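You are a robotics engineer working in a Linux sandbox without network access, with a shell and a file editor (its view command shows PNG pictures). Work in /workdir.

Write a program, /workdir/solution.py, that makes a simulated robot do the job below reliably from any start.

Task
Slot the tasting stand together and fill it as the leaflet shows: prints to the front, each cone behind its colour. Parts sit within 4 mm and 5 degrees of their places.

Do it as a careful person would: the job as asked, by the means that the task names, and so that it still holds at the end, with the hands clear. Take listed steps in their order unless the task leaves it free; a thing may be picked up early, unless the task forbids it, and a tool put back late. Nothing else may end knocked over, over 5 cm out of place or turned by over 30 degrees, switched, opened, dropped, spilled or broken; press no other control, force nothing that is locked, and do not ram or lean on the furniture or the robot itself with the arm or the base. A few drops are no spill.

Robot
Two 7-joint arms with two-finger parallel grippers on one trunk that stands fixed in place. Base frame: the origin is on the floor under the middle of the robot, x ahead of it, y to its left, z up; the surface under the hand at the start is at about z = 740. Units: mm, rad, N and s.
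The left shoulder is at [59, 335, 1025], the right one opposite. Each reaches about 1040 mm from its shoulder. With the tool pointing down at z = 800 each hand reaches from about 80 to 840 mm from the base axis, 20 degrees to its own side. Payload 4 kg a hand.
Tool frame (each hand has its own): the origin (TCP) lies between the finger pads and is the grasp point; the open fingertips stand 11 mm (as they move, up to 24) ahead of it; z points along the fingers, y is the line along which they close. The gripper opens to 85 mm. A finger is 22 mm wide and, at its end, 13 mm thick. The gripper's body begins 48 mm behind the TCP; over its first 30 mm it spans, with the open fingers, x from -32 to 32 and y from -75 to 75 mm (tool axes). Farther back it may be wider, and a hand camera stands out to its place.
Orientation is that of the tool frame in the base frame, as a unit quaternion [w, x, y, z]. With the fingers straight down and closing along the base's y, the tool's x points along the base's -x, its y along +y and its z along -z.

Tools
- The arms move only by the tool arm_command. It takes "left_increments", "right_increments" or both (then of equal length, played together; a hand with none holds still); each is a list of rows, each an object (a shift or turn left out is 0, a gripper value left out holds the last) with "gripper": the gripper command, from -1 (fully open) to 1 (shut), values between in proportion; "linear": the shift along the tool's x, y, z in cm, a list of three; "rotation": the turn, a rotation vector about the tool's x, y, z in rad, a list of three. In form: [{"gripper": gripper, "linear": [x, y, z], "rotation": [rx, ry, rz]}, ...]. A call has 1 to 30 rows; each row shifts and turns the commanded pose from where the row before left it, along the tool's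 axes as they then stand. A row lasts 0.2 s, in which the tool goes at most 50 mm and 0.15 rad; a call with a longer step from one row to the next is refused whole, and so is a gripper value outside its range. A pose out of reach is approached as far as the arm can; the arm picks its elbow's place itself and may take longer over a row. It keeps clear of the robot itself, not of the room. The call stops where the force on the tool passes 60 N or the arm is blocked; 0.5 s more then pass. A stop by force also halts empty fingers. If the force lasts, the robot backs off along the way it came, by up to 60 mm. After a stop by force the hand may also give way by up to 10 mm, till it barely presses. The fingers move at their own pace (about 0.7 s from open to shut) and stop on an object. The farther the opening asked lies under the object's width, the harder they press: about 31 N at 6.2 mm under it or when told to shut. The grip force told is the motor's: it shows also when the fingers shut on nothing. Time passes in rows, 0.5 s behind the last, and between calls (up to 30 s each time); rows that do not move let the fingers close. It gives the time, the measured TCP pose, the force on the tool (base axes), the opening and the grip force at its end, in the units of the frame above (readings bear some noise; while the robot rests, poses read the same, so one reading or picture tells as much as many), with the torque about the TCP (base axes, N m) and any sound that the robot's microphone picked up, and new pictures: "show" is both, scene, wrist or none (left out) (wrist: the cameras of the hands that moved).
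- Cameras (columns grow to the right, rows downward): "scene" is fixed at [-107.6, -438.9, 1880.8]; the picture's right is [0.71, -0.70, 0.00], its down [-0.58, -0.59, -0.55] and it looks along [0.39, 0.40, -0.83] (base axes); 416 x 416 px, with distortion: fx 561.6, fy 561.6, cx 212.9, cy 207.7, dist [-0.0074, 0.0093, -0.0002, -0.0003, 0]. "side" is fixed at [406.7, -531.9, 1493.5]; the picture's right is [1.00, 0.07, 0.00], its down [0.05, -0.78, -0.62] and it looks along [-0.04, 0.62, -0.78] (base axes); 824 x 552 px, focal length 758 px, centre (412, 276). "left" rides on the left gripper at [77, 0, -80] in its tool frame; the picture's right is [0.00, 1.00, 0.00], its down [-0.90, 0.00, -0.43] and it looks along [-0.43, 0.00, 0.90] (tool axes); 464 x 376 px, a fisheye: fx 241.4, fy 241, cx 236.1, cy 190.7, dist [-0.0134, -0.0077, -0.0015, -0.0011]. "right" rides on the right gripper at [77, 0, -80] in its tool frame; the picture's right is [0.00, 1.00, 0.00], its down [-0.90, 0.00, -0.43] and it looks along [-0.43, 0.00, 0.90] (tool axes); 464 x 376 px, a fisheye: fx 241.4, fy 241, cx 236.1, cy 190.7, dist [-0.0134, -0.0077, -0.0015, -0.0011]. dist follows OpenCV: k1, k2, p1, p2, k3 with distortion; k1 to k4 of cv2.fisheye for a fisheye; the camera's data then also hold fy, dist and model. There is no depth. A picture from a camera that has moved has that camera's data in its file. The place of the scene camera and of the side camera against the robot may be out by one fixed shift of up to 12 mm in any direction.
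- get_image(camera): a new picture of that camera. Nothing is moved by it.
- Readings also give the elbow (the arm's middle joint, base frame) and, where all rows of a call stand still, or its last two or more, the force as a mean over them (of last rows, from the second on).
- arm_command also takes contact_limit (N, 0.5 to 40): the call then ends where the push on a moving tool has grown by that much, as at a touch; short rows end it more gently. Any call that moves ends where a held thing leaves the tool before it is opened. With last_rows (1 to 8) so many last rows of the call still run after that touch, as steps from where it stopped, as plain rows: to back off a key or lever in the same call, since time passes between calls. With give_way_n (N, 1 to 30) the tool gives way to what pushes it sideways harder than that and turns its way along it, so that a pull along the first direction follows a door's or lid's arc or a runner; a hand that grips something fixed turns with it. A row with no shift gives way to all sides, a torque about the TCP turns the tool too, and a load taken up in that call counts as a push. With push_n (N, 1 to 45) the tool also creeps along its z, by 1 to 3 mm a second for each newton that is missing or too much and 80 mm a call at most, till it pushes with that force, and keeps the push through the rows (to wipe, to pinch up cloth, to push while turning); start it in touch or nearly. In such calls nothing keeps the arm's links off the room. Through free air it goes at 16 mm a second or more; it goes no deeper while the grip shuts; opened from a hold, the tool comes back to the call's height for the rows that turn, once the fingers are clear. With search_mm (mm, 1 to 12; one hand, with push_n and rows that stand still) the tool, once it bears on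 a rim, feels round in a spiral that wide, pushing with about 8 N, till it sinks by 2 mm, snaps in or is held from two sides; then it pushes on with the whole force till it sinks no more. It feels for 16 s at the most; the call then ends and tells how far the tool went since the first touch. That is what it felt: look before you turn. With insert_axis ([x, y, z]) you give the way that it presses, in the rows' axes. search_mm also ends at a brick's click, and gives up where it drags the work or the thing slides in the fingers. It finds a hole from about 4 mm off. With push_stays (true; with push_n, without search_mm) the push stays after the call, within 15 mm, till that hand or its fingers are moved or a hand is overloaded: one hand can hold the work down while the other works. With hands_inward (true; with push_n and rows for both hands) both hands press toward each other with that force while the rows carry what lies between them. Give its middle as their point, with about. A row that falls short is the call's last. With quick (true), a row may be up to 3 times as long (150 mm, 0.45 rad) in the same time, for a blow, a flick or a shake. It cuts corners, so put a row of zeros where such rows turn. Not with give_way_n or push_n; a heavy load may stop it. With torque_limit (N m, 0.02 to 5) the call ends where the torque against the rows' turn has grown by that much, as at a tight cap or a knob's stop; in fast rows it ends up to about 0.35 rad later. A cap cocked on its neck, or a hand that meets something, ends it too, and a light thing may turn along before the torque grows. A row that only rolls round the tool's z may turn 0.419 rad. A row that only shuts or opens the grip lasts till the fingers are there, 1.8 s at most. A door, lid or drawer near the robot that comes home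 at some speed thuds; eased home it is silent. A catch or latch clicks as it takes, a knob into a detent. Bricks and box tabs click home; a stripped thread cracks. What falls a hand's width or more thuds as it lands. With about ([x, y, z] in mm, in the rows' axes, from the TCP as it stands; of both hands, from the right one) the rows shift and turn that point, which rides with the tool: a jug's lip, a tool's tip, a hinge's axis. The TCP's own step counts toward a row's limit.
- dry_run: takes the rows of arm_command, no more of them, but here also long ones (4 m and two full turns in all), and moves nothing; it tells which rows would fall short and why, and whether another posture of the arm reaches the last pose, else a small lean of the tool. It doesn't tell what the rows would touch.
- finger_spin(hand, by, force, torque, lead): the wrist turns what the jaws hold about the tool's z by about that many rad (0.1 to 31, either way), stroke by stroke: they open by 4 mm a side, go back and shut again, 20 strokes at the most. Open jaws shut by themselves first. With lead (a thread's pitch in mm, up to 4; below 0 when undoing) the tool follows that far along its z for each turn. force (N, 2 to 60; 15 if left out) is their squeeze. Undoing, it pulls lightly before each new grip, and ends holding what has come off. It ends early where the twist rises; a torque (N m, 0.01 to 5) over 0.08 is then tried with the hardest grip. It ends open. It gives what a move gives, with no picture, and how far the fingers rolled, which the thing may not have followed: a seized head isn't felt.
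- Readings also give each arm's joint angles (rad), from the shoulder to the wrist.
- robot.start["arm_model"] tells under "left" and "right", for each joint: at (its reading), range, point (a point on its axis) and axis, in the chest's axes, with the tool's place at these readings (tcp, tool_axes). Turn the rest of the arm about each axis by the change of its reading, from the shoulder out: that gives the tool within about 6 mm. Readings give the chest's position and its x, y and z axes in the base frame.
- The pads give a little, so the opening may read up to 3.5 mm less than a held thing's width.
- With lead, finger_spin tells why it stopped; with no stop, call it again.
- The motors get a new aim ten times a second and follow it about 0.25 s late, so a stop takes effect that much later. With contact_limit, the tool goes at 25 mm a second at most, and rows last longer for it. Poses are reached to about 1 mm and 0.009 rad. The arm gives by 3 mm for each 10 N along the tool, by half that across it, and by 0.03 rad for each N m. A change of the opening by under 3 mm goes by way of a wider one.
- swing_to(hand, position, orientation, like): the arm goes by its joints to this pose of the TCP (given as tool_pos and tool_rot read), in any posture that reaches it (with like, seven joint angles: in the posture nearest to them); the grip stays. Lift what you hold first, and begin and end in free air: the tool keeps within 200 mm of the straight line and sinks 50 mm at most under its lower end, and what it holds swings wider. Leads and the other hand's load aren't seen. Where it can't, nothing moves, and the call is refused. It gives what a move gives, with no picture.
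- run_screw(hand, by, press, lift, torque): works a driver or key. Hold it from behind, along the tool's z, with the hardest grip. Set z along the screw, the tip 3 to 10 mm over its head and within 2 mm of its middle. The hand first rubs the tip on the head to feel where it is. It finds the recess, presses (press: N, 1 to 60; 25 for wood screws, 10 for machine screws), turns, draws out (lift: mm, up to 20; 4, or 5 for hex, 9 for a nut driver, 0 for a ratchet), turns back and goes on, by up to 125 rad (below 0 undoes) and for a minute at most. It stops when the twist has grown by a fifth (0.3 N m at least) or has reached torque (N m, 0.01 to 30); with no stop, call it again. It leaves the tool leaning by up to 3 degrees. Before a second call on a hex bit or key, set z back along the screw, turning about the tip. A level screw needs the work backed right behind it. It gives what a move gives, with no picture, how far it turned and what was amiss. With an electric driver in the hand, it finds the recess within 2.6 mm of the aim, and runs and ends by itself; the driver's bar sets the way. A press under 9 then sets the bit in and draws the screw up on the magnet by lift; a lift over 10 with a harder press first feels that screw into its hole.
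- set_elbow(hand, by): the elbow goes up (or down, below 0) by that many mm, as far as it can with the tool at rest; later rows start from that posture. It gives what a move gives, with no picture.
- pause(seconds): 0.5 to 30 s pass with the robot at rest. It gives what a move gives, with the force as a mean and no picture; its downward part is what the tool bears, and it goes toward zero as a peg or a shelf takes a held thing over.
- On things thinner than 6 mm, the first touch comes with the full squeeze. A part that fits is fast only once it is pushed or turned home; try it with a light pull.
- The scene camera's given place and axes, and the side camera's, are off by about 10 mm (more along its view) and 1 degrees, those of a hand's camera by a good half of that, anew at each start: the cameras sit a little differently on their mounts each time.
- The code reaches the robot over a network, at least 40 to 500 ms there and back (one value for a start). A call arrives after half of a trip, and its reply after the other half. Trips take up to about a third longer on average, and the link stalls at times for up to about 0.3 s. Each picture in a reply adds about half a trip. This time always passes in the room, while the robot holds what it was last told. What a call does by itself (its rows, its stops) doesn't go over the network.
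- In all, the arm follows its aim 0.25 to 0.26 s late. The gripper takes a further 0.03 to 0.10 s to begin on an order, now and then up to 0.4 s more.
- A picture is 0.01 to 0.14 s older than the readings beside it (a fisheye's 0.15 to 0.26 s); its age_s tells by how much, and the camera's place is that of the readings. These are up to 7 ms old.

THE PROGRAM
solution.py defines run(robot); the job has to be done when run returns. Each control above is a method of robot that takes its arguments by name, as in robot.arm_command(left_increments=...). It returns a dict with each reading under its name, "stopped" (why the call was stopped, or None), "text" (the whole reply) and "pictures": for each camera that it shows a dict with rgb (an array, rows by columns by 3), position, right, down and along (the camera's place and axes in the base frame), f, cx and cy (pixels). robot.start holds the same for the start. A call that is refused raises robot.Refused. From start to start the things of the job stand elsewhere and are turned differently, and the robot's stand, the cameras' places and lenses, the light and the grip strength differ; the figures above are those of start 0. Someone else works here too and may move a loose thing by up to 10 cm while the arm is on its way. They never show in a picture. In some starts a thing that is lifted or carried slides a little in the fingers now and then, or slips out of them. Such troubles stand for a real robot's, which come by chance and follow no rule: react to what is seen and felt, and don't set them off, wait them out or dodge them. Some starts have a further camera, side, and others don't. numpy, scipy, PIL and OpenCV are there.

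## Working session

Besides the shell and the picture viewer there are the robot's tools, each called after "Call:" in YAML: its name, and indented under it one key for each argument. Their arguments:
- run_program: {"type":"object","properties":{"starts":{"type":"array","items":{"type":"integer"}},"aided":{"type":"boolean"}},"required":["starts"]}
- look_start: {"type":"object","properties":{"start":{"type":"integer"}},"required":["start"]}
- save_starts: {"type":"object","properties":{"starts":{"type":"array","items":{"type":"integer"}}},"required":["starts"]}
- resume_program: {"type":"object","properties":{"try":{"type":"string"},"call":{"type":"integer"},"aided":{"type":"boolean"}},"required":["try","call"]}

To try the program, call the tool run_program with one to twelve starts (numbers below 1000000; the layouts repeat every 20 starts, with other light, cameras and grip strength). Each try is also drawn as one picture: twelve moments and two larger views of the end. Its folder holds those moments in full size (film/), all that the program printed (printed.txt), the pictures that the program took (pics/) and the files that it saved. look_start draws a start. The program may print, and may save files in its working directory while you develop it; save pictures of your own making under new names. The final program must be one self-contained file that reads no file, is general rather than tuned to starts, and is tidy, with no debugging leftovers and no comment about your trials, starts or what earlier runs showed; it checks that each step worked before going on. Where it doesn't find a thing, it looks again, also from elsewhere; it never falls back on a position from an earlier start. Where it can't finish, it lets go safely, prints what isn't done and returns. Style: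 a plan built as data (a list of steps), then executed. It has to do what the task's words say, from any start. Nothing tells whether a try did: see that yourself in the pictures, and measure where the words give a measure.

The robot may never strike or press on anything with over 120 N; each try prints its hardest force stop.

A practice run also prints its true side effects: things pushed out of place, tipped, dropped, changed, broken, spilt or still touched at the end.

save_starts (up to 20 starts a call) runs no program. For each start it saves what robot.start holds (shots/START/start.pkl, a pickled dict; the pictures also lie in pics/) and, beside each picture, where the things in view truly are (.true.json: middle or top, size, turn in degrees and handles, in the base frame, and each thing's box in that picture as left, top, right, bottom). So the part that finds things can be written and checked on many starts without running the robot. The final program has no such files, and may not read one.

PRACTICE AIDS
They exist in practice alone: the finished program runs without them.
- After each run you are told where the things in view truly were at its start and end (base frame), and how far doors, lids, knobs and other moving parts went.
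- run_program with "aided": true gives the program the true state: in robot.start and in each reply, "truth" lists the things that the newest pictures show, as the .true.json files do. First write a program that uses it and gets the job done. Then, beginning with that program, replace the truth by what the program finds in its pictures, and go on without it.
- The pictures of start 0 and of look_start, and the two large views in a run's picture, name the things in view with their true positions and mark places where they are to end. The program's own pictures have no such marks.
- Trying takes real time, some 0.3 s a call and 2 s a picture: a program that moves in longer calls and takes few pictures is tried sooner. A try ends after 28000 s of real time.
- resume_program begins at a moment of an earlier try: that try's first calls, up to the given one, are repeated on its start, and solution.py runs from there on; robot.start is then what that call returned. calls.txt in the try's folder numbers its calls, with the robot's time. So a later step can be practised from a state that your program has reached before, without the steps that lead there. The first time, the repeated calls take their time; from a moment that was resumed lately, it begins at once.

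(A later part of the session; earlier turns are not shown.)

```bash
cd /workdir/dev; cat p3_vision.py
```

```text
# ---------------------------------------------------------------- seeing

CAMERA_LEAN = 25.5
MOUNT = shift(77, 0, -80) @ turn(y=-CAMERA_LEAN) @ turn(z=90)
MOUNT_PLAY = np.array([6, 6, 6, 0.012, 0.012, 0.012])


def freedom(x, y, z, roll, pitch, yaw):
    """How far a fit may plausibly move a thing along (mm) and about (degrees) its own axes."""
    return np.array([x, y, z, *np.radians([roll, pitch, yaw])])


class Camera:
    """A hand's camera: where it really sits on its mount, and what the table looks like to it."""

    def __init__(self):
        self.mount = MOUNT.copy()
        self.offset = np.eye(4)
        self.white = None


class View:
    """One picture of a hand's camera."""

    def __init__(self, camera, picture):
        self.camera, self.lens = camera, picture
        self.rgb = np.asarray(picture["rgb"], np.float32)
        left, _, right = np.linalg.svd(np.stack([picture[key] for key in ("right", "down", "along")], 1))
        self.given = frame(picture["position"], left @ right)
        self.tool = self.given @ inverse(camera.mount)
        self.robot = Boxes.of([])
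        self._likeness = {}

    @property
    def pose(self):
        return self.given @ self.camera.offset

    @property
    def eye(self):
        return self.pose[:3, 3]

    def pixels_of_rays(self, rays):
        x, y, z = np.moveaxis(rays, -1, 0)
        radius = np.hypot(x, y) + 1e-9
        angle = np.minimum(np.arctan2(radius, z), 1.4)
        bent = angle * np.polyval([*self.lens["dist"][::-1], 1], angle ** 2) / radius
        return np.stack([self.lens["f"] * bent * x + self.lens["cx"],
                         self.lens["fy"] * bent * y + self.lens["cy"]], -1)

    def pixels(self, points):
        return self.pixels_of_rays(carry(inverse(self.pose), points))

    def covers(self, pixels, border=5):
        height, width = self.rgb.shape[:2]
        column, row = np.moveaxis(pixels, -1, 0)
        return ((column > border) & (column < width - 1 - border) & (row > border) & (row < height - 1 - border)
                & (np.hypot(column - self.lens["cx"], row - self.lens["cy"]) < 0.97 * self.lens["f"] - border))

    def table_colour(self):
        points = grid(np.arange(250, 600, 8), np.arange(-400, 400, 8), [TABLE])
        pixels = self.pixels(points)
        colours = sample(self.rgb, pixels[self.covers(pixels)][None])[0]
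        colours = colours[colours.min(1) > 0.68 * colours.max(1)]
        return np.median(colours[colours.sum(1) >= np.percentile(colours.sum(1), 35)], axis=0)

    def likeness(self, paint):
        """For each pixel, from 0 to 1, how much it looks like the paint."""
        if paint not in self._likeness:
            hue, width, saturations, values = PAINTS[paint]
            balanced = (cv2.GaussianBlur(self.rgb, (0, 0), 0.6) / self.camera.white).astype(np.float32)
            h, s, v = cv2.split(cv2.cvtColor(balanced, cv2.COLOR_RGB2HSV))
            margins = [(width - np.abs(wrap(h - hue))) / 5, (s - saturations[0]) / 0.1,
                       (saturations[1] - s) / 0.1, (v - values[0]) / 0.1, (values[1] - v) / 0.1]
            self._likeness[paint] = np.clip(np.min(margins, axis=0) + 0.5, 0, 1).astype(np.float32)
        return self._likeness[paint]

    def share(self, paint, points):
        """The mean likeness of the paint at those of the points that are in sight, and their number."""
        pixels = self.pixels(points)
        shown = self.covers(pixels) & ~self.robot.hide(self.eye, points)
        if not shown.any():
            return 0.0, 0
        return float(sample(self.likeness(paint), pixels[shown][None]).mean()), int(shown.sum())


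def sample(image, pixels):
    pixels = np.ascontiguousarray(pixels, np.float32)
    return cv2.remap(image, pixels, None, cv2.INTER_LINEAR, borderMode=cv2.BORDER_REPLICATE)


def visible_edges(view, thing, others):
    """The thing's edge points that the view shows, in the thing's frame."""
    eye = carry(inverse(thing.pose), view.eye)
    points, tangents, inward, paints = thing.shape.edges(eye)
    world = carry(thing.pose, points)
    keep = view.covers(view.pixels(world))
    keep[keep] = ~view.robot.hide(view.eye, world[keep], 1.0)
    keep[keep] = ~others.hide(view.eye, world[keep], -0.4)
    if isinstance(thing.shape, Board):
        keep[keep] = ~thing.shape.boxes.hide(eye, points[keep], -1.5)
    return points[keep], tangents[keep], inward[keep], paints[keep]


def match_edges(view, thing, edges, reach):
    """Look across each edge, up to reach pixels, for the step in colour that it makes."""
    points, tangents, inward, paints = edges
    here = view.pixels(carry(thing.pose, points))
    along = unit(view.pixels(carry(thing.pose, points + 0.5 * tangents)) - here)
    normals = np.stack([along[:, 1], -along[:, 0]], 1)
    inside = view.pixels(carry(thing.pose, points + 0.5 * inward)) - here
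    normals[(normals * inside).sum(1) > 0] *= -1
    steps = np.arange(-reach - 3, reach + 3.01, 0.5)
    lines = here[:, None] + steps[None, :, None] * normals[:, None]
    profile = sum(sample(view.rgb, lines + aside * along[:, None]) for aside in (-1, 0, 1)) / 3
    contrast = 2 * np.linalg.norm(ndimage.gaussian_filter1d(profile, 1.2, axis=1, order=1), axis=2)
    fitting = np.full(contrast.shape, 0.3)
    for paint in set(paints) - {""}:
        rows = paints == paint
        like = ndimage.uniform_filter1d(sample(view.likeness(paint), lines[rows]), 3, axis=1)
        inner, outer = np.roll(like, 4, axis=1), np.roll(like, -4, axis=1)
        fitting[rows] = 0.03 + 0.2 * inner + np.maximum(inner - outer, 0)
    peak = (contrast >= np.roll(contrast, 1, 1)) & (contrast > np.roll(contrast, -1, 1)) & (np.abs(steps) <= reach)
    score = peak * (contrast > 3) * np.sqrt(contrast) * fitting * np.exp(-0.5 * (steps / (0.8 * reach)) ** 2)
    best, rows = np.clip(score.argmax(1), 1, len(steps) - 2), np.arange(len(points))
    before, top, after = (contrast[rows, best + k] for k in (-1, 0, 1))
    offsets = steps[best] + 0.25 * np.clip((before - after) / np.minimum(before - 2 * top + after, -1e-6), -2, 2)
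    trust = (score[rows, best] > 0) * np.clip(top / 15, 0, 1) * np.clip(0.2 + fitting[rows, best], 0, 1)
    return here + offsets[:, None] * normals, normals, trust


def fit(thing, views, others, play, reaches=(8, 5, 3, 2), cameras=()):
    """Move the thing, and the given cameras on their mounts, until its edges lie on those in the views.

    Returns the share of the edge points that are borne out in each view, and their number.
    """
    prior = thing.pose
    size = 6 + 6 * len(cameras)
    spread = np.concatenate([play] + [MOUNT_PLAY] * len(cameras))
    support = []
    for reach in reaches:
        matches = []
        for view in views:
            edges = visible_edges(view, thing, others)
            matches.append((edges[0], *match_edges(view, thing, edges, reach)) if len(edges[0]) else None)
        for scale in (0.5 * reach, 0.35 * reach, 0.22 * reach, 0.22 * reach):
            normal = np.diag(spread ** -2.0)
            drift = [to_twist(inverse(prior) @ thing.pose)] + [to_twist(camera.offset) for camera in cameras]
            pull = -normal @ np.concatenate(drift)
            support = []
            for view, match in zip(views, matches):
                if match is None:
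                    support.append((0.0, 0))
                    continue
                points, found, normals, trust = match
                relative = inverse(view.pose) @ thing.pose
                rays = carry(relative, points)
                here = view.pixels_of_rays(rays)
                errors = ((found - here) * normals).sum(1)
                slopes = np.stack([((view.pixels_of_rays(rays + 0.01 * axis) - here) * normals).sum(1) / 0.01
                                   for axis in np.eye(3)], 1)
                own = slopes @ relative[:3, :3]
                jacobian = np.zeros((len(points), size))
                jacobian[:, :6] = np.hstack([own, np.cross(points, own)])
                if view.camera in cameras:
                    first = 6 + 6 * cameras.index(view.camera)
                    jacobian[:, first:first + 6] = -np.hstack([slopes, np.cross(rays, slopes)])
                weights = trust / (1 + (errors / scale) ** 2) ** 2 / (2 * scale) ** 2
                normal += jacobian.T @ (weights[:, None] * jacobian)
                pull += jacobian.T @ (weights * errors)
                support.append((float(np.mean((trust > 0.1) & (np.abs(errors) < 0.9))), len(points)))
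            step = np.linalg.solve(normal, pull)
            thing.pose = thing.pose @ from_twist(step[:6])
            for index, camera in enumerate(cameras):
                camera.offset = camera.offset @ from_twist(step[6 + 6 * index:12 + 6 * index])
    return support


def overall(support, least=20):
    """The share of edge points borne out over all views; too few points count as none."""
    return sum(share * count for share, count in support) / max(sum(count for _, count in support), least)


def search(views, marks, area, yaws, others=None, pitch=4.0, base=TABLE):
    """Where on the table the marks (points, paint, weight) agree best with the views: (score, pose)."""
    pad = int(max(np.hypot(*points[:, :2].T).max() for points, _, _ in marks) / pitch) + 2
    xs = np.arange(area[0] - pad * pitch, area[1] + pad * pitch, pitch)
    ys = np.arange(area[2] - pad * pitch, area[3] + pad * pitch, pitch)
    maps = {}
    for points, paint, _ in marks:
        for height in set(np.round(points[:, 2])):
            if (paint, height) not in maps:
                maps[paint, height] = ground_map(views, paint, xs, ys, base + height, others)
    best = (-np.inf, None)
    for yaw in yaws:
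        score = np.zeros((len(xs) - 2 * pad, len(ys) - 2 * pad), np.float32)
        for points, paint, weight in marks:
            cells = np.round(carry(turn(z=yaw), points)[:, :2] / pitch).astype(int) + pad
            for (i, j), height in zip(cells, np.round(points[:, 2])):
                score += weight / len(points) * maps[paint, height][i:i + score.shape[0], j:j + score.shape[1]]
        i, j = np.unravel_index(score.argmax(), score.shape)
        if score[i, j] > best[0]:
            best = (float(score[i, j]), shift(xs[i + pad], ys[j + pad], base) @ turn(z=yaw))
    return best


def ground_map(views, paint, xs, ys, height, others):
    """The likeness of a paint over a level grid, as a mean of the views that see each cell."""
    points = grid(xs, ys, [height])
    coarse = grid(xs[::3], ys[::3], [height])
    total, count = np.zeros((len(xs), len(ys)), np.float32), 0.3
    for view in views:
        hidden = Boxes.join([view.robot] + ([others] if others else [])).hide(view.eye, coarse)
        hidden = np.kron(hidden.reshape(len(xs[::3]), -1), np.ones((3, 3), bool))[:len(xs), :len(ys)]
        pixels = view.pixels(points).reshape(len(xs), len(ys), 2)
        shown = view.covers(pixels) & ~hidden
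        total += shown * sample(view.likeness(paint), pixels)
        count = count + shown
    return (total / count).astype(np.float32)


def rim(half_x, half_y, height, step=20):
    """Points round a level rectangle."""
    xs, ys = (np.linspace(-half, half, int(2 * half / step) + 1) for half in (half_x, half_y))
    return np.vstack([grid(xs, [-half_y, half_y], [height]), grid([-half_x, half_x], ys, [height])])


def disc(radius, height, count=8):
    return ring(radius, height, np.arange(count) * 2 * np.pi / count)[0]


def on_leaflet(xs, ups):
    return carry(turn(x=-LEAFLET_LEAN), grid(xs, [0], ups))


PLINTH_MARKS = [(rim(127, 81, PLINTH_TOP, 30), "brown", 0.6), (rim(60, 40, PLINTH_TOP, 40), "brown", 0.4),
                (rim(148, 102, PLINTH_TOP / 2, 30), "brown", -0.8)]
SHELF_MARKS = [(grid(np.arange(-125, 126, 25), [-20, 20], [20]), "wood", 0.7),
               (grid([-104, -53, 0, 53, 104], [0], [20]), "wood", 0.3),
               (grid(HOLES, [-6, 6], [20]), "wood", -0.5), (rim(140, 35, 20, 30), "wood", -0.6)]
SIGN_MARKS = [(grid(np.arange(-120, 121, 24), [0], [36, 124]), "red", 0.6),
              (grid([-124, 124], [0], [36, 60, 84, 104]), "red", 0.4),
              (grid([-142, 142], [0], [36, 60, 84, 104]), "red", -0.4),
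              (grid(np.arange(-60, 61, 30), [-42, -84], [84]), "wood", 0.4)]
POT_MARKS = [(np.vstack([disc(6, 48), disc(4, 54, 4)]), "picks", 1.0), (disc(22, 44, 12), "picks", -1.2),
             (np.vstack([disc(22, 44, 12), disc(10, 0, 6)]), "white", 0.4)]
LEAFLET_MARKS = [(np.vstack([on_leaflet(np.linspace(60, 152, 6), [18, 74]), on_leaflet([-125, -105, -80], [35]),
                             on_leaflet([-115, -95, -75], [68])]), "ink", 1.0),
                 (np.vstack([on_leaflet([-170, -45, -15, 15, 42, 172], [18, 35, 68]),
                             on_leaflet([70, 100, 130], [2])]), "ink", -1.2)]


def cone_marks(colour):
    """A cone in the carrier shows its colour on its flank from some side, and nothing of it further out."""
    return [(disc(10, 93), colour, 1.0), (disc(2, 36, 4), colour, 0.4), (disc(36, 104, 12), colour, -1.0)]
```

```bash
cd /workdir/dev; cat p4_arm.py
```

```text
# ---------------------------------------------------------------- the arms

FULL_OPENING = 85.0
LONGEST_REACH = 722.0
ROW_TURN = 0.14


class Trouble(Exception):
    """A step didn't work out."""


class Moved(Trouble):
    """A thing isn't where it was last seen."""


class Lost(Trouble):
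    """The held part has left the hand."""


def pointing(position, yaw, lean=0.0):
    """A tool pose with the fingers down, leaning by lean towards the heading yaw."""
    return shift(*position) @ turn(z=yaw) @ turn(y=180 - lean)


def finger_reach(opening):
    """How far the fingertips stand ahead of the TCP."""
    return math.sqrt(57.1 ** 2 - (opening / 2 - 4.9) ** 2) - 32.8


def gripper_value(opening):
    return float(np.clip(1 - 2 * opening / FULL_OPENING, -1, 1))


def gripper_boxes(opening):
    half, tip = opening / 2, finger_reach(opening)
    spans = [(-32, 32, -60, 60, -78, -48), (-40, 40, -46, 46, -170, -78), (-58, -28, -22, 22, -127, -82),
             (38, 88, -48, 48, -185, -128), (84, 100, -22, 22, -125, -86)]
    for side in (-1, 1):
        spans += [(-11, 11, side * half, side * (half + 13), tip - 28, tip),
                  (-14, 14, side * half, side * (half + 32), tip - 58, tip - 28),
                  (-19, 19, side * 8, side * (half + 14), -48, tip - 50),
                  (-18, 18, side * 56, side * 78, -97, -35)]
    return Boxes.join([Boxes.of(spans), Boxes.of([(-17, 17, -17, 17, -36, -2)]).at(MOUNT)])


def between(start, end, yaw=None, step=30.0):
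    """Poses along a straight line, turning by yaw about the vertical and by the rest as the tool leans."""
    if yaw is None:
        yaw = swing_angle(start, end)
    rest = rotation_vector(inverse(start) @ turn(z=-yaw) @ end)
    line = end[:3, 3] - start[:3, 3]
    count = max(1, math.ceil(np.linalg.norm(line) / step),
                math.ceil((abs(math.radians(yaw)) + np.linalg.norm(rest)) / ROW_TURN))
    return [frame(start[:3, 3] + share * line, (turn(z=share * yaw) @ start)[:3, :3] @ rotation_matrix(share * rest))
            for share in np.arange(1, count + 1) / count]


def swing_angle(start, end):
    return wrap(math.degrees(math.atan2(end[1, 1], end[0, 1]) - math.atan2(start[1, 1], start[0, 1])))


def rows_through(start, poses):
    rows = []
    for pose in poses:
        twist = to_twist(inverse(start) @ pose)
        rows.append({"linear": (twist[:3] / 10).tolist(), "rotation": twist[3:].tolist()})
        start = pose
    return rows


class Arm:
    """One arm: its kinematics, its latest readings and what it holds."""

    def __init__(self, name, start):
        model = start["arm_model"][name]
        chest = frame(start["chest position"], np.array(start["chest axes"]).T)
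        self.name, self.side = name, 1 if name == "left" else -1
        self.axes = unit(model["axis"]) @ chest[:3, :3].T
        self.points = carry(chest, model["point"])
        self.rest, self.limits = np.array(model["at"]), np.array(model["range"])
        self.rest_tool = chest @ frame(model["tcp"], np.array(model["tool_axes"]).T)
        self.wrist = carry(inverse(self.rest_tool), self.points[5])
        self.camera = Camera()
        self.bias = np.zeros(3)
        self.load = self.grip = None
        self.held_opening = 0.0
        self.read(start)
        self.mount_readings = []

    def read(self, reply):
        w, x, y, z = reply[self.name + "_tool_rot"]
        self.reading = np.array(reply[self.name + "_tool_pos"], float)
        self.tool = frame(self.reading + self.bias, Rotation.from_quat([x, y, z, w]).as_matrix())
        self.joints = np.array(reply[self.name + "_joint angles"], float)
        self.opening = float(reply[self.name + "_grip_width"])
        self.force = np.array(reply[self.name + "_force"], float)
        if self.load:
            self.load.pose = self.tool @ inverse(self.grip)

    def chain(self, joints):
        """The tool's pose, and a point and the axis of each joint."""
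        rotation, origin = np.eye(3), np.zeros(3)
        points, axes = np.empty((7, 3)), np.empty((7, 3))
        for index, (point, axis, angle) in enumerate(zip(self.points, self.axes, joints - self.rest)):
            points[index], axes[index] = rotation @ point + origin, rotation @ axis
            rotation = rotation @ rotation_matrix(axis * angle)
            origin = points[index] - rotation @ point
        return frame(origin, rotation) @ self.rest_tool, points, axes

    def follow(self, joints, goal, rounds=3, fixed=None):
        """The joints after the least motion that brings the tool to the goal, or None."""
        for _ in range(rounds + 1):
            tool, points, axes = self.chain(joints)
            error = np.concatenate([(goal[:3, 3] - tool[:3, 3]) / 300,
                                    cv2.Rodrigues(goal[:3, :3] @ tool[:3, :3].T)[0][:, 0]])
            if np.linalg.norm(error) < 0.004:
                return joints
            jacobian = np.vstack([np.cross(axes, tool[:3, 3] - points).T / 300, axes.T])
            if fixed is not None:
                jacobian[:, fixed] = 0
            step = jacobian.T @ np.linalg.solve(jacobian @ jacobian.T + 1e-4 * np.eye(6), error)
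            joints = joints + step / max(1.0, np.abs(step).max() / 0.5)
        return None

    def stretch(self, tool):
        """The distance from the shoulder to the wrist."""
        return float(np.linalg.norm(carry(tool, self.wrist) - self.points[1]))

    def within_limits(self, joints, margin=0.05):
        return bool(np.all((joints > self.limits[:, 0] + margin) & (joints < self.limits[:, 1] - margin)))

    def posture(self, tool):
        """The joints for a tool pose with the elbow straight up, or None."""
        if not 270 < self.stretch(tool) < LONGEST_REACH:
            return None
        towards = carry(tool, self.wrist) - self.points[1]
        joints = np.array([math.atan2(towards[1], towards[0]) * self.axes[0, 2], 0.6, 0, 1.3, 0, 1.2, 0])
        joints[6] = math.radians(swing_angle(self.chain(joints)[0], tool)) * np.sign(self.chain(joints)[2][6, 2])
        joints = self.follow(joints, tool, 25, fixed=2)
        if joints is None:
            return None
        joints = np.radians(wrap(np.degrees(joints)))
        return joints if self.within_limits(joints, 0.12) else None

    def links(self, joints):
        tool, points, _ = self.chain(joints)
        return Boxes.join([Boxes.around(points[1], points[3], 50), Boxes.around(points[3], points[5], 48),
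                           Boxes.around(points[5], carry(tool, (0, 0, -200)), 44)])

    def boxes(self):
        return Boxes.join([self.links(self.joints), gripper_boxes(self.opening).at(self.tool)])


class Cell:
    """The robot and what it knows of the things around it."""

    def __init__(self, robot):
        self.robot = robot
        self.arms = [Arm(name, robot.start) for name in ("left", "right")]
        self.things = {}
        self.placed = set()
        self.calibrated = False
        self.room = Boxes.of([(-200, 1200, -1200, 1200, TABLE - 100, TABLE), (-90, 70, -70, 70, TABLE, 1900)]
                             + [(0, 120, y - 60, y + 60, TABLE, 940) for y in (-330, 330)])

    def other(self, arm):
        return self.arms[arm is self.arms[0]]

    def obstacles(self, *ignored):
        return Boxes.join([self.room] + [thing.boxes() for thing in self.things.values() if thing not in ignored])

    def screens(self, *ignored):
        """What may stand in the way of a camera."""
        return Boxes.join(thing.boxes() for thing in self.things.values()
                          if thing not in ignored and thing.name not in ("leaflet", "unseen things"))

    def take(self, reply):
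        for arm in self.arms:
            arm.read(reply)
        return reply

    def look(self, arm):
        """A picture from the hand at rest; the camera's place also tells the small error of the tool's reading."""
        reply = self.take(self.robot.arm_command(**{arm.name + "_increments": [{}] * 2}, show="wrist"))
        picture = reply["pictures"][arm.name]
        if not self.calibrated:
            arm.mount_readings.append(arm.tool[:3, :3].T @ (picture["position"] - arm.reading))
            arm.camera.mount[:3, 3] = np.mean(arm.mount_readings[-4:], axis=0)
        view = View(arm.camera, picture)
        arm.bias = view.tool[:3, 3] - arm.reading
        arm.read(reply)
        if arm.camera.white is None:
            arm.camera.white = view.table_colour()
        view.robot = Boxes.join([gripper_boxes(arm.opening).at(arm.tool), self.other(arm).boxes()])
        return view

    # ---- moves

    def command(self, arm, rows, **options):
        """Play the rows; returns why they were stopped, or None."""
        for first in range(0, len(rows), 30):
            reply = self.take(self.robot.arm_command(**{arm.name + "_increments": rows[first:first + 30]}, **options))
            if arm.load and arm.opening < arm.held_opening - 2.5:
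                raise Lost(arm.load.name)
            if reply["stopped"]:
                return reply["stopped"]
        return None

    def straight(self, arm, goal, step=30.0, **options):
        return self.command(arm, rows_through(arm.tool, between(arm.tool, goal, step=step)) + [{}, {}], **options)

    def nudge(self, arm, offset, step=5.0, **options):
        """Shift the commanded pose by an offset in base axes."""
        count = max(1, math.ceil(np.linalg.norm(offset) / step))
        row = {"linear": (arm.tool[:3, :3].T @ np.asarray(offset, float) / count / 10).tolist()}
        return self.command(arm, [row] * count + [{}, {}], **options)

    def settle(self, arm, goal, tolerance=0.4, tries=4):
        """Go to a pose in free air, again and again until the readings agree with it."""
        for _ in range(tries):
            error = to_twist(inverse(arm.tool) @ goal)
            if np.linalg.norm((goal - arm.tool)[:2, 3]) < tolerance and np.linalg.norm(error[:3]) < 1.5 \
                    and np.linalg.norm(error[3:]) < 0.004:
                return
            if self.straight(arm, goal, 12.0, contact_limit=8):
                raise Trouble("the %s hand met something" % arm.name)

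    def set_opening(self, arm, opening):
        self.command(arm, [{"gripper": gripper_value(opening)}, {}])

    def open_safely(self, arm, opening):
        """Set the opening, first taking the hand away if the fingers would have no room."""
        if abs(arm.opening - opening) > 2:
            around = Boxes.join([self.obstacles(), self.other(arm).boxes()])
            if gripper_boxes(opening).at(arm.tool).clearance(around) < 4:
                self.park(arm)
            self.set_opening(arm, opening)

    # ---- routes

    def trace(self, arm, joints, poses, hand, obstacles, rival, margin):
        """The joints at the end of the poses, or None if a limit or an obstacle is in the way."""
        track = []
        for pose in poses:
            joints = arm.follow(joints, pose, 5) if arm.stretch(pose) < LONGEST_REACH + 4 else None
            if joints is None or not arm.within_limits(joints, 0.03):
                return None
            track.append(joints)
        for pose, angles in zip(poses, track):
            moved, links = hand.at(pose), arm.links(angles)
            if (moved.clearance(obstacles, 10) < margin or links[1:].clearance(obstacles, 10) < 10
                    or Boxes.join([moved, links]).clearance(rival, 15) < 15):
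                return None
        return joints

    def route(self, arm, joints, start, goal, hand, obstacles, rival):
        """A way up, across and down to the goal: (poses, the joints at its end), or None."""
        rises = sorted(((up, down) for up in range(0, 241, 40) for down in range(0, 241, 40)), key=sum)
        near = min(8.0, hand.at(start).clearance(obstacles) - 1, hand.at(goal).clearance(obstacles) - 1)
        yaw, heads, blocked = swing_angle(start, goal), {}, set()
        for up, down in rises:
            first, last = shift(z=up) @ start, shift(z=down) @ goal
            if arm.stretch(last) > LONGEST_REACH or down in blocked or last[2, 3] > max(1160, goal[2, 3]):
                continue
            if up not in heads:
                head = between(start, first) if up else []
                heads[up] = head, self.trace(arm, joints, head, hand, obstacles, rival, near)
            head, raised = heads[up]
            if raised is None:
                continue
            for turning in (yaw, yaw - math.copysign(360, yaw)):
                across = between(first, last, turning)
                if any(hand.at(pose).clearance(obstacles) < 10 for pose in across[::-3]):
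                    break
                arrived = self.trace(arm, raised, across, hand, obstacles, rival, 10)
                if arrived is not None:
                    tail = between(last, goal) if down else []
                    ended = self.trace(arm, arrived, tail, hand, obstacles, rival, near)
                    if ended is not None:
                        return head + across + tail, ended
        return None

    def hand_boxes(self, arm):
        hand = gripper_boxes(arm.opening)
        return Boxes.join([hand, arm.load.shape.boxes.at(inverse(arm.grip))]) if arm.load else hand

    def try_travel(self, arm, goal):
        found = self.route(arm, arm.joints, arm.tool, goal, self.hand_boxes(arm), self.obstacles(arm.load),
                           self.other(arm).boxes())
        if found is None:
            return False
        stopped = self.command(arm, rows_through(arm.tool, found[0]) + [{}, {}])
        if stopped or gap(arm.tool, goal)[0] > 12:
            raise Trouble("the %s arm didn't get through: %s" % (arm.name, stopped))
        return True

    def travel(self, arm, goal):
        """Go to a pose through free air, if need be with the other arm parked and by way of the own parking place."""
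        if self.try_travel(arm, goal):
            return
        other = self.other(arm)
        if not any(self.park(mover) and self.try_travel(arm, goal) for mover in (other, arm, other)):
            raise Trouble("no free way for the %s arm" % arm.name)

    def park(self, arm):
        """Take the arm out to its own side, high up and with its wrist unwound; tells whether it got there."""
        places = [np.array([x, arm.side * y, 1090.0]) for x, y in ((290, 640), (400, 560), (450, 400))]
        if np.linalg.norm(arm.tool[:3, 3] - places[0]) > 20:
            yaws = [180 + arm.side * 50 + extra for extra in (0, -60, 60, -120, 120)]
            if not any(self.try_travel(arm, pointing(place, yaw)) for place in places for yaw in yaws):
                return False
        self.raise_elbow(arm)
        return True

    def raise_elbow(self, arm):
        joints = arm.posture(arm.tool)
        if joints is not None and abs(arm.joints[2]) > 0.3 and abs(joints[6] - arm.joints[6]) < 2:
            x, y, z, w = Rotation.from_matrix(arm.tool[:3, :3]).as_quat()
            try:
                self.take(self.robot.swing_to(hand=arm.name, position=arm.reading.tolist(),
                                              orientation=[w, x, y, z], like=joints.tolist()))
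            except self.robot.Refused:
                pass

    def aim(self, arm, target, distance, yaw, lean):
        """The tool pose from which the camera sees the target a little over the picture's middle."""
        tool = pointing((0, 0, 0), yaw, lean)
        tool[:3, 3] = np.asarray(target) - carry(tool @ MOUNT, (0, -0.1 * distance, distance))
        return tool

    def is_free(self, arm, tool, margin=15.0):
        joints = arm.posture(tool)
        if joints is None:
            return False
        hand = self.hand_boxes(arm).at(tool)
        return (hand.clearance(self.obstacles(arm.load)) > margin
                and Boxes.join([hand, arm.links(joints)]).clearance(self.other(arm).boxes()) > 25)

    def go_to_any(self, arm, poses):
        """Go to the first of the poses that the arm can get to; tells whether there was one."""
        free = (tool for tool in poses if self.is_free(arm, tool))
        return any(self.try_travel(arm, tool) for tool in islice(free, 5))

    def look_from(self, arm, poses):
        return self.look(arm) if self.go_to_any(arm, poses) else None
```

```bash
cd /workdir/dev; cat p5_survey.py p6_job.py p7_hands.py
```

```text
# ---------------------------------------------------------------- finding the things

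WORK_AREA = (180, 760, -520, 520)
RACK_PITCH = 42.0
ON_TABLE = freedom(10, 10, 1, 0.3, 0.3, 5)
IN_RACK = freedom(8, 3, 1, 3, 0.3, 2)
UPRIGHT = freedom(8, 8, 1.5, 1, 1, 0.01)


def around(pose, reach):
    x, y = pose[:2, 3]
    return x - reach, x + reach, y - reach, y + reach


def overview(cell, x=400.0, y=190.0, yaw=0.0):
    """A view of the table from high above with each hand."""
    views = []
    for arm in cell.arms:
        cell.set_opening(arm, FULL_OPENING)
    for arm in sorted(cell.arms, key=lambda arm: arm.side * arm.tool[1, 3]):
        view = cell.look_from(arm, [pointing((x, arm.side * (y + out), 1080), yaw + extra, -10)
                                    for out in (0, 60) for extra in (0, 20, -20)])
        views.append(view or cell.look(arm))
    return views


def find_plinth(cell, views, area=WORK_AREA):
    """The plinth, turned the way that its slots and pocket bear out best."""
    score, pose = search(views, PLINTH_MARKS, area, range(0, 180, 4), cell.screens(cell.things.get("plinth")))
    if score < 0.45:
        return None
    plinth = Thing("plinth", PLINTH, pose)
    fit(plinth, views, cell.screens(cell.things.get("plinth")), ON_TABLE, (10, 6, 4))
    pits = np.vstack([grid([-SLOT_X, SLOT_X], np.arange(30, 56, 6), [PLINTH_TOP]),
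                      disc(6, PLINTH_TOP) + (*POCKET, 0)])

    def darkness(candidate):
        """How much darker than their neighbourhood the pits are, with some play for the cameras."""
        total = 0.0
        for view in views:
            pixels = view.pixels(carry(candidate, pits))
            shown = view.covers(pixels) & ~view.robot.hide(view.eye, carry(candidate, pits))
            if shown.any():
                darkest = cv2.erode(view.rgb.sum(2), np.ones((7, 7), np.uint8))
                total -= float(sample(darkest, pixels[shown][None]).mean())
        return total

    plinth.pose = max((plinth.pose, plinth.pose @ turn(z=180)), key=darkness)
    return plinth


def calibrate(cell, plinth):
    """Look at the plinth from all sides with each hand, and so learn where the cameras really sit."""
    views = []
    middle = carry(plinth.pose, (0, 0, PLINTH_TOP))
    for arm in cell.arms:
        cell.park(cell.other(arm))
        towards = unit((arm.points[1] - middle) * (1, 1, 0))
        for yaw, lean in ((0, 10), (90, -20), (180, 5), (270, -15)):
            view = cell.look_from(arm, [shift(*(closer * towards)) @ cell.aim(arm, middle, distance, yaw + extra, lean)
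                                        for closer in (0, 50, 100, 150) for distance in (255, 285)
                                        for extra in (0, -20, 20)])
            views += [view] if view else []
    cell.calibrated = True
    cameras = [arm.camera for arm in cell.arms]
    support = fit(plinth, views, cell.screens(plinth), freedom(10, 10, 2, 0.1, 0.1, 5),
                  (12, 8, 5, 3, 2, 1.5), cameras)
    good = [view for view, (share, count) in zip(views, support) if share > 0.6 and count > 40]
    return views, all(sum(view.camera is camera for view in good) >= 3 for camera in cameras)


def far_edge(plinth):
    return plinth.pose[0, 3] + plinth.boxes().extents[0, 0]


def find_leaflet(cell, views):
    plinth = cell.things["plinth"]
    x, y = far_edge(plinth), plinth.pose[1, 3]
    score, pose = search(views, LEAFLET_MARKS, (x, x + 200, y - 120, y + 120), range(-98, -81, 4), cell.screens())
    return [Thing("leaflet", LEAFLET, pose)] if score > 0.4 else None


def find_rack(cell, views):
    """The rack and the boards in it, from the sign at its back."""
    score, pose = search(views, SIGN_MARKS, WORK_AREA, range(-180, 180, 4))
    if score < 0.6:
        return None
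    sign = Thing("sign board", SIGN, pose @ shift(z=THICK))
    fit(sign, views, RACK.boxes.at(pose @ shift(y=-1.5 * RACK_PITCH)), freedom(8, 8, 1, 0.5, 0.3, 4))
    return [sign, Thing("rack", RACK, sign.pose @ shift(0, -1.5 * RACK_PITCH, -THICK)),
            Thing("rear side board", SIDE, sign.pose @ shift(y=-RACK_PITCH)),
            Thing("front side board", SIDE, sign.pose @ shift(y=-2 * RACK_PITCH)),
            Thing("label rail", make_rail(CONE_COLOURS), sign.pose @ shift(y=-3 * RACK_PITCH))]


def find_shelf(cell, views, area=WORK_AREA):
    score, pose = search(views, SHELF_MARKS, area, range(0, 180, 3))
    if score < 0.45:
        return None
    shelf = Thing("cone shelf", SHELF, pose @ shift(z=14))
    fit(shelf, views, cell.screens(cell.things.get("cone shelf"), cell.things.get("shelf rest")), ON_TABLE)
    return [shelf, Thing("shelf rest", SHELF_REST, shelf.pose @ shift(z=-14))]


def find_cones(cell, views):
    cones = []
    for colour in CONE_COLOURS:
        score, pose = search(views, cone_marks(colour), WORK_AREA, [0])
        cone = Thing(colour + " cone", Cone(colour), pose @ shift(z=85 - CONE_SUNK))
        fit(cone, views, Boxes.of([]), UPRIGHT, (6, 4, 3))
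        cones.append(cone)
    places = np.array([cone.pose[:2, 3] for cone in cones])
    middle = places.mean(0)
    along = np.linalg.svd(places - middle)[2][0]
    carrier = shift(*middle, TABLE) @ turn(z=math.degrees(math.atan2(along[1], along[0])))
    return cones + [Thing("carrier", CARRIER, carrier)]


def find_pot(cell, views, area=WORK_AREA):
    others = cell.screens(cell.things.get("toothpick pot"))
    score, pose = search(views, POT_MARKS, area, [0], others, pitch=3.0)
    if score < 0.6:
        return None
    pot = Thing("toothpick pot", Pot(), pose)
    fit(pot, views, others, UPRIGHT, (5, 3, 2))
    return [pot]


def survey(cell):
    cell.things["unseen things"] = Thing("unseen things", Fixture(Boxes.of([(150, 900, -700, 700, TABLE, 882)])), np.eye(4))
    views = overview(cell)
    plinth = find_plinth(cell, views)
    cell.things["plinth"] = plinth
    cell.things["leaflet"] = Thing("leaflet", LEAFLET, shift(far_edge(plinth) + 20, plinth.pose[1, 3], TABLE) @ turn(z=-90))
    more, ok = calibrate(cell, plinth)
    views += more
    for finder in (find_leaflet, find_rack, find_shelf, find_cones, find_pot):
        found = finder(cell, views)
        if not found:
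            views += overview(cell, 520, 260)
            found = finder(cell, views)
        for thing in found or []:
            cell.things[thing.name] = thing
    del cell.things["unseen things"]
    return views


# ---------------------------------------------------------------- the plan

LEANS = (0, -15, 15, -30, 30)
ANY_TURN = tuple(range(0, 360, 30))
IN_HAND = freedom(4, 0.7, 4, 1, 4, 0.7)


@dataclass(eq=False)
class Kind:
    """How a kind of part is handled. The fingers close along its y."""
    width: float        # between the pads
    gape: float         # the opening on the way to it and from it
    height: float       # of the point where it is held, over its origin
    bite: float         # how far the fingertips reach past that point
    top: float          # its own height
    lift: float         # the rise that takes it clear of where it waits
    depth: float        # how far over its seat it first meets the stand
    press: float        # the force that seats it; 0 for what just rests there
    symmetry: tuple     # the turns that leave it the same
    play: np.ndarray    # its freedom where it waits or sits
    squeeze: float = 1.0


@dataclass(eq=False)
class Step:
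    part: str
    kind: Kind
    seat: np.ndarray    # in the plinth's frame


SIDE_KIND = Kind(THICK, 14, SHOULDER, 11, 99, 32, TAB, 10, (0, 180), IN_RACK)
RAIL_KIND = Kind(THICK, 24, 38, 12, 50, 32, 2 * NOTCH, 10, (0,), IN_RACK)
SIGN_KIND = Kind(THICK, 24, 120, 13, 134, 32, 2 * NOTCH, 10, (0,), IN_RACK)
SHELF_KIND = Kind(52, 62, 3, 10, THICK, 25, 10, 6, (0, 180), ON_TABLE)
CONE_KIND = Kind(2 * CONE_RADIUS, 58, CONE_HEIGHT, 12, CONE_HEIGHT, 85, CONE_SUNK, 0, ANY_TURN, UPRIGHT)
POT_KIND = Kind(2 * POT_RADIUS, 42, 31, 10, 58, 30, POCKET_DEPTH, 4, ANY_TURN, UPRIGHT)

SIDE_FOOT = PLINTH_TOP - TAB
HUNG = SIDE_FOOT + SHOULDER - 2 * NOTCH
SHELF_FOOT = SIDE_FOOT + SHOULDER


def make_plan(slots, colours):
    """The leaflet's steps. Cones go into every other hole first, which leaves the fingers the most room."""
    left, right = (shift(x, SLOT_Y, SIDE_FOOT) @ turn(z=90) for x in slots)
    return [
        Step("front side board", SIDE_KIND, left),
        Step("rear side board", SIDE_KIND, right),
        Step("label rail", RAIL_KIND, shift(0, SLOT_Y - NOTCH_Y, HUNG)),
        Step("cone shelf", SHELF_KIND, shift(0, SLOT_Y, SHELF_FOOT)),
        Step("sign board", SIGN_KIND, shift(0, SLOT_Y + NOTCH_Y, HUNG)),
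        *[Step(colours[hole] + " cone", CONE_KIND, shift(HOLES[hole], SLOT_Y, SHELF_FOOT + THICK - CONE_SUNK))
          for hole in (0, 2, 1, 3)],
        Step("toothpick pot", POT_KIND, shift(*POCKET, PLINTH_TOP - POCKET_DEPTH)),
    ]


# ---------------------------------------------------------------- choosing a hand and a hold


@dataclass
class Choice:
    cost: float
    arm: Arm
    grip: np.ndarray    # the tool in the part's frame
    take: np.ndarray    # the turn of the part's frame for picking it up
    seat: np.ndarray    # the part's place in the plinth's frame


def holds(kind):
    flips = (0,) if 180 in kind.symmetry else (0, 180)
    return [(lean, shift(z=kind.height) @ pointing((0, 0, 0), flip, lean)
             @ shift(z=kind.bite - finger_reach(kind.width))) for lean in LEANS for flip in flips]


def standoff(kind):
    """How far over its hold the hand stops to look."""
    return kind.top - kind.height + kind.bite + 22


def evasion(tool, hand, obstacles, play):
    """The shift along the closing line, within the play, that keeps the hand clearest: (clearance, shift)."""
    best = (-np.inf, 0.0)
    for y in sorted(set(np.linspace(-play, play, 5)), key=abs):
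        clearance = hand.at(tool @ shift(y=y)).clearance(obstacles, 5.0)
        if clearance > best[0] + 0.1:
            best = (clearance, y)
        if clearance >= 5.0 or clearance < -2 * play:
            break
    return best


def release_height(tool, kind, obstacles):
    """How far over its seat a part that just rests there is let go, so that the fingers stay clear."""
    if kind.press:
        return 0.0
    hand = gripper_boxes(kind.gape)
    height = 0.0
    while height < 22:
        missing = 2.0 - hand.at(shift(z=height) @ tool).clearance(obstacles, 5.0)
        if missing <= 0:
            return height
        height += max(missing, 1.0)
    return 0.0


def strain(arm, tool, kind, rise, obstacles, play=0.0):
    """How awkward it is to come down on a pose from so far above; infinite if it can't be done."""
    top = shift(z=rise) @ tool
    if arm.stretch(top) > LONGEST_REACH:
        return np.inf
    hand = gripper_boxes(kind.gape)
    clearance = np.inf
    for height in (0, rise / 2, rise):
        clearance = min(clearance, evasion(shift(z=height) @ tool, hand, obstacles, play)[0])
        if clearance < 0.5:
            return np.inf
    postures = [arm.posture(pose) for pose in (tool, top)]
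    if any(joints is None for joints in postures) or arm.links(postures[0])[1:].clearance(obstacles) < 15:
        return np.inf
    return (max(arm.stretch(top) - 650, 0) / 25 + max(380 - arm.stretch(tool), 0) / 25 + (5 - clearance) / 2
            + 4 * max(abs(postures[0][6]) - 2.2, 0) + max(-arm.side * tool[1, 3] - 100, 0) / 60)


def choose(cell, step):
    """The easiest way for one hand to take the part to its seat, or None."""
    part, plinth, kind = cell.things[step.part], cell.things["plinth"], step.kind
    obstacles = cell.obstacles(part)
    best = None
    for arm in cell.arms:
        for lean, grip in holds(kind):
            if best and best.cost < abs(lean) / 12:
                continue
            picks = [(strain(arm, part.pose @ turn(z=angle) @ grip, kind, max(standoff(kind), kind.lift), obstacles,
                             finger_play(kind)), angle) for angle in kind.symmetry]
            if min(picks)[0] == np.inf:
                continue
            places = []
            for angle in kind.symmetry:
                tool = plinth.pose @ step.seat @ turn(z=angle) @ grip
                early = release_height(tool, kind, obstacles)
                places.append((strain(arm, shift(z=early) @ tool, kind, kind.depth + 14 - early, obstacles)
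                               + early / 10, angle))
            cost = min(picks)[0] + min(places)[0] + abs(lean) / 12
            if cost < (best.cost if best else np.inf):
                best = Choice(cost, arm, grip, turn(z=min(picks)[1]), step.seat @ turn(z=min(places)[1]))
    return best


def finger_play(kind):
    return (kind.gape - kind.width) / 2 - 1.5


# ---------------------------------------------------------------- keeping track


def borne_out(cell, thing, views, play, least=0.55, reaches=(8, 5, 3, 2)):
    """Fit the thing to the views; if they don't bear it out, it keeps its pose."""
    before = thing.pose
    if overall(fit(thing, views, cell.screens(thing), play, reaches)) >= least:
        return True
    thing.pose = before
    return False


def track_stand(cell, views):
    """Follow the plinth, and with it all that stands on it."""
    plinth = cell.things["plinth"]
    before = plinth.pose
    if not borne_out(cell, plinth, views, freedom(3, 3, 0.3, 0.05, 0.05, 1)):
        raise Moved("plinth")
    for name in cell.placed:
        cell.things[name].pose = plinth.pose @ inverse(before) @ cell.things[name].pose


def track_load(cell, arm, views):
    """Follow the held part, which may have slid or turned between the pads."""
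    part = arm.load
    if not borne_out(cell, part, views, IN_HAND):
        raise Trouble("can't make out the %s in the hand" % part.name)
    arm.grip = inverse(part.pose) @ arm.tool


def post_watcher(cell, arm, target):
    """Bring the other hand to where its camera looks at the held part along the closing line."""
    watcher, part = cell.other(arm), arm.load
    middle = carry(part.pose, (0, 0, 25))
    candidates = []
    for yaw in range(0, 360, 15):
        for lean in (10, 25, 40):
            for distance in (230, 280, 340):
                tool = cell.aim(watcher, middle, distance, yaw, lean)
                sight = unit(middle - carry(tool, MOUNT[:3, 3]))
                stretch = watcher.stretch(tool)
                if 330 < stretch < 700 and tool[2, 3] > TABLE + 90:
                    cost = (distance / 250 - 2.5 * min(abs(sight @ part.pose[:3, 1]), 0.75)
                            + gap(watcher.tool, tool)[0] / 1500 + gap(watcher.tool, tool)[1] / 600)
                    candidates.append((cost, tool))
    sweep = Boxes.join(gripper_boxes(FULL_OPENING).at(shift(z=z) @ target @ arm.grip) for z in (0, 60))
    screens = Boxes.join([cell.screens(part), arm.boxes()])
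    marks = carry(part.pose, part.shape.edges(carry(inverse(part.pose), watcher.tool[:3, 3]))[0])

    ranked = sorted(((cost + 3 * screens.hide(carry(tool, MOUNT[:3, 3]), marks[::3]).mean(), tool)
                     for cost, tool in candidates), key=lambda pair: pair[0])
    cell.open_safely(watcher, FULL_OPENING)
    tools = (tool for _, tool in ranked if gripper_boxes(FULL_OPENING).at(tool).clearance(sweep) > 20)
    return [watcher] if cell.go_to_any(watcher, tools) else []


# ---------------------------------------------------------------- picking up and putting down


def pick_up(cell, step, choice):
    arm, kind, part = choice.arm, step.kind, cell.things[step.part]
    part.pose = part.pose @ choice.take
    cell.open_safely(arm, kind.gape)
    cell.travel(arm, shift(z=standoff(kind)) @ part.pose @ choice.grip)
    if not borne_out(cell, part, [cell.look(arm)], kind.play):
        raise Moved(part.name)
    hold = part.pose @ choice.grip
    hand, obstacles = gripper_boxes(kind.gape), cell.obstacles(part)
    over = shift(z=standoff(kind) - 20) @ hold
    wide = evasion(over, hand, obstacles, 8.0)[1]
    aside = evasion(hold, hand, obstacles, finger_play(kind))[1]
    cell.settle(arm, shift(z=20) @ over @ shift(y=wide), 1.5)
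    cell.settle(arm, over @ shift(y=wide), 1.5)
    cell.settle(arm, over @ shift(y=aside), 0.8)
    if cell.straight(arm, hold @ shift(y=aside), 3.0, contact_limit=5):
        cell.nudge(arm, (0, 0, standoff(kind)))
        raise Moved(part.name)
    rows = rows_through(arm.tool, between(arm.tool, hold, step=1.0))
    rows[0]["gripper"] = gripper_value(kind.width + 3)
    cell.command(arm, rows + [{}, {"gripper": kind.squeeze}, {}, {}])
    if not kind.width - 4.5 < arm.opening < kind.width + 2.5:
        cell.set_opening(arm, kind.gape)
        cell.nudge(arm, (0, 0, standoff(kind)))
        raise Moved(part.name)
    grip = inverse(part.pose) @ arm.tool
    grip[1, 3] = 0.0
    arm.load, arm.grip, arm.held_opening = part, grip, arm.opening
    cell.placed.discard(part.name)
    if cell.nudge(arm, (0, 0, kind.lift), 4.0, contact_limit=12):
        raise Trouble("the %s doesn't come free" % part.name)


def seat_pose(cell, step, seat, views):
    """Where the part is to go: what hangs on the side boards goes by how they lean."""
    plinth = cell.things["plinth"]
    if step.kind not in (RAIL_KIND, SHELF_KIND, SIGN_KIND):
        return plinth.pose @ seat
    leans = []
    for side in (thing for thing in cell.things.values() if thing.shape is SIDE):
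        borne_out(cell, side, views, freedom(0.5, 0.3, 0.5, 2, 0.2, 0.3), reaches=(5, 3, 2))
        x = carry(inverse(plinth.pose) @ side.pose, (0, 0, SHOULDER))[0]
        leans.append(x - math.copysign(SLOT_X, x))
    dbg('   leans', np.round(leans, 2))
    return plinth.pose @ shift(x=np.mean(leans)) @ seat


def line_up(cell, step, seat, arm):
    """Hold the part just over its seat, correcting by what the cameras see: (the seat, the hands that look)."""
    target = cell.things["plinth"].pose @ seat
    cell.travel(arm, shift(z=step.kind.depth + 14) @ target @ arm.grip)
    lookers = [arm] + post_watcher(cell, arm, target)
    for attempt in range(4):
        views = [cell.look(looker) for looker in lookers]
        track_stand(cell, views)
        track_load(cell, arm, views)
        target = seat_pose(cell, step, seat, views)
        hover = shift(z=step.kind.depth + 4) @ target
        distance, angle = gap(arm.load.pose, hover)
        dbg('   off', to_twist(inverse(hover) @ arm.load.pose) * [1, 1, 1, 57.3, 57.3, 57.3])
        cell.settle(arm, hover @ arm.grip)
        if distance < 1.5 and angle < 1.0:
            break
    return target, lookers


def lower(cell, step, arm, target):
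    """Let the part down into its seat, feeling for the way in if it stands on the rim."""
    kind, part = step.kind, arm.load
    early = release_height(target @ arm.grip, kind, cell.obstacles(part))
    goal = shift(z=early - (2.0 if kind.press else -1.0)) @ target @ arm.grip
    cell.straight(arm, goal, 1.5 if kind.press else 4.0, contact_limit=4)
    short = part.pose[2, 3] - target[2, 3]
    dbg('   short', round(short, 1), 'early', early)
    if not kind.press:
        return
    down = (-arm.tool[2, :3]).tolist()
    if short > 2.5:
        cell.command(arm, [{}] * 3, push_n=kind.press, search_mm=4, insert_axis=down)
        dbg('   short', round(part.pose[2, 3] - target[2, 3], 1))
    cell.nudge(arm, (0, 0, -5), 1.0, contact_limit=kind.press)
    dbg('   short', round(part.pose[2, 3] - target[2, 3], 1))
    cell.nudge(arm, arm.force * (0.15, 0.15, 0.25))


def let_go(cell, arm, kind):
    arm.load = None
    cell.command(arm, [{"gripper": gripper_value(kind.width + 3.5)}, {}, {"gripper": gripper_value(kind.gape)}, {}])
    cell.nudge(arm, (0, 0, standoff(kind)), 5.0, contact_limit=10)


def put_down(cell, step, choice):
    arm, part = choice.arm, cell.things[step.part]
    target, lookers = line_up(cell, step, choice.seat, arm)
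    lower(cell, step, arm, target)
    let_go(cell, arm, step.kind)
    part.pose = target
    cell.placed.add(part.name)
    views = [cell.look(looker) for looker in lookers]
    track_stand(cell, views)
    seen = borne_out(cell, part, views, freedom(3, 3, 3, 3, 3, 1))
    dbg('   SEATED', part.name, seen, to_twist(inverse(cell.things["plinth"].pose @ choice.seat) @ part.pose) * [1, 1, 1, 57.3, 57.3, 57.3])


def run(robot):
    cell = Cell(robot)
    survey(cell)
    plinth, rack = cell.things["plinth"], cell.things["rack"]
    slots = sorted((-SLOT_X, SLOT_X), key=lambda x: -gap(plinth.pose @ shift(x, SLOT_Y), rack.pose)[0])
    plan = make_plan(slots, CONE_COLOURS)
    for step in plan:
        dbg('STEP', step.part)
        choice = choose(cell, step)
        if choice is None and step is plan[0]:
            relay = Step(step.part, step.kind, plan[1].seat)
            choice = choose(cell, relay)
            pick_up(cell, relay, choice)
            put_down(cell, relay, choice)
            choice = choose(cell, step)
        pick_up(cell, step, choice)
        put_down(cell, step, choice)
    for arm in cell.arms + cell.arms[:1]:
        cell.park(arm)
```

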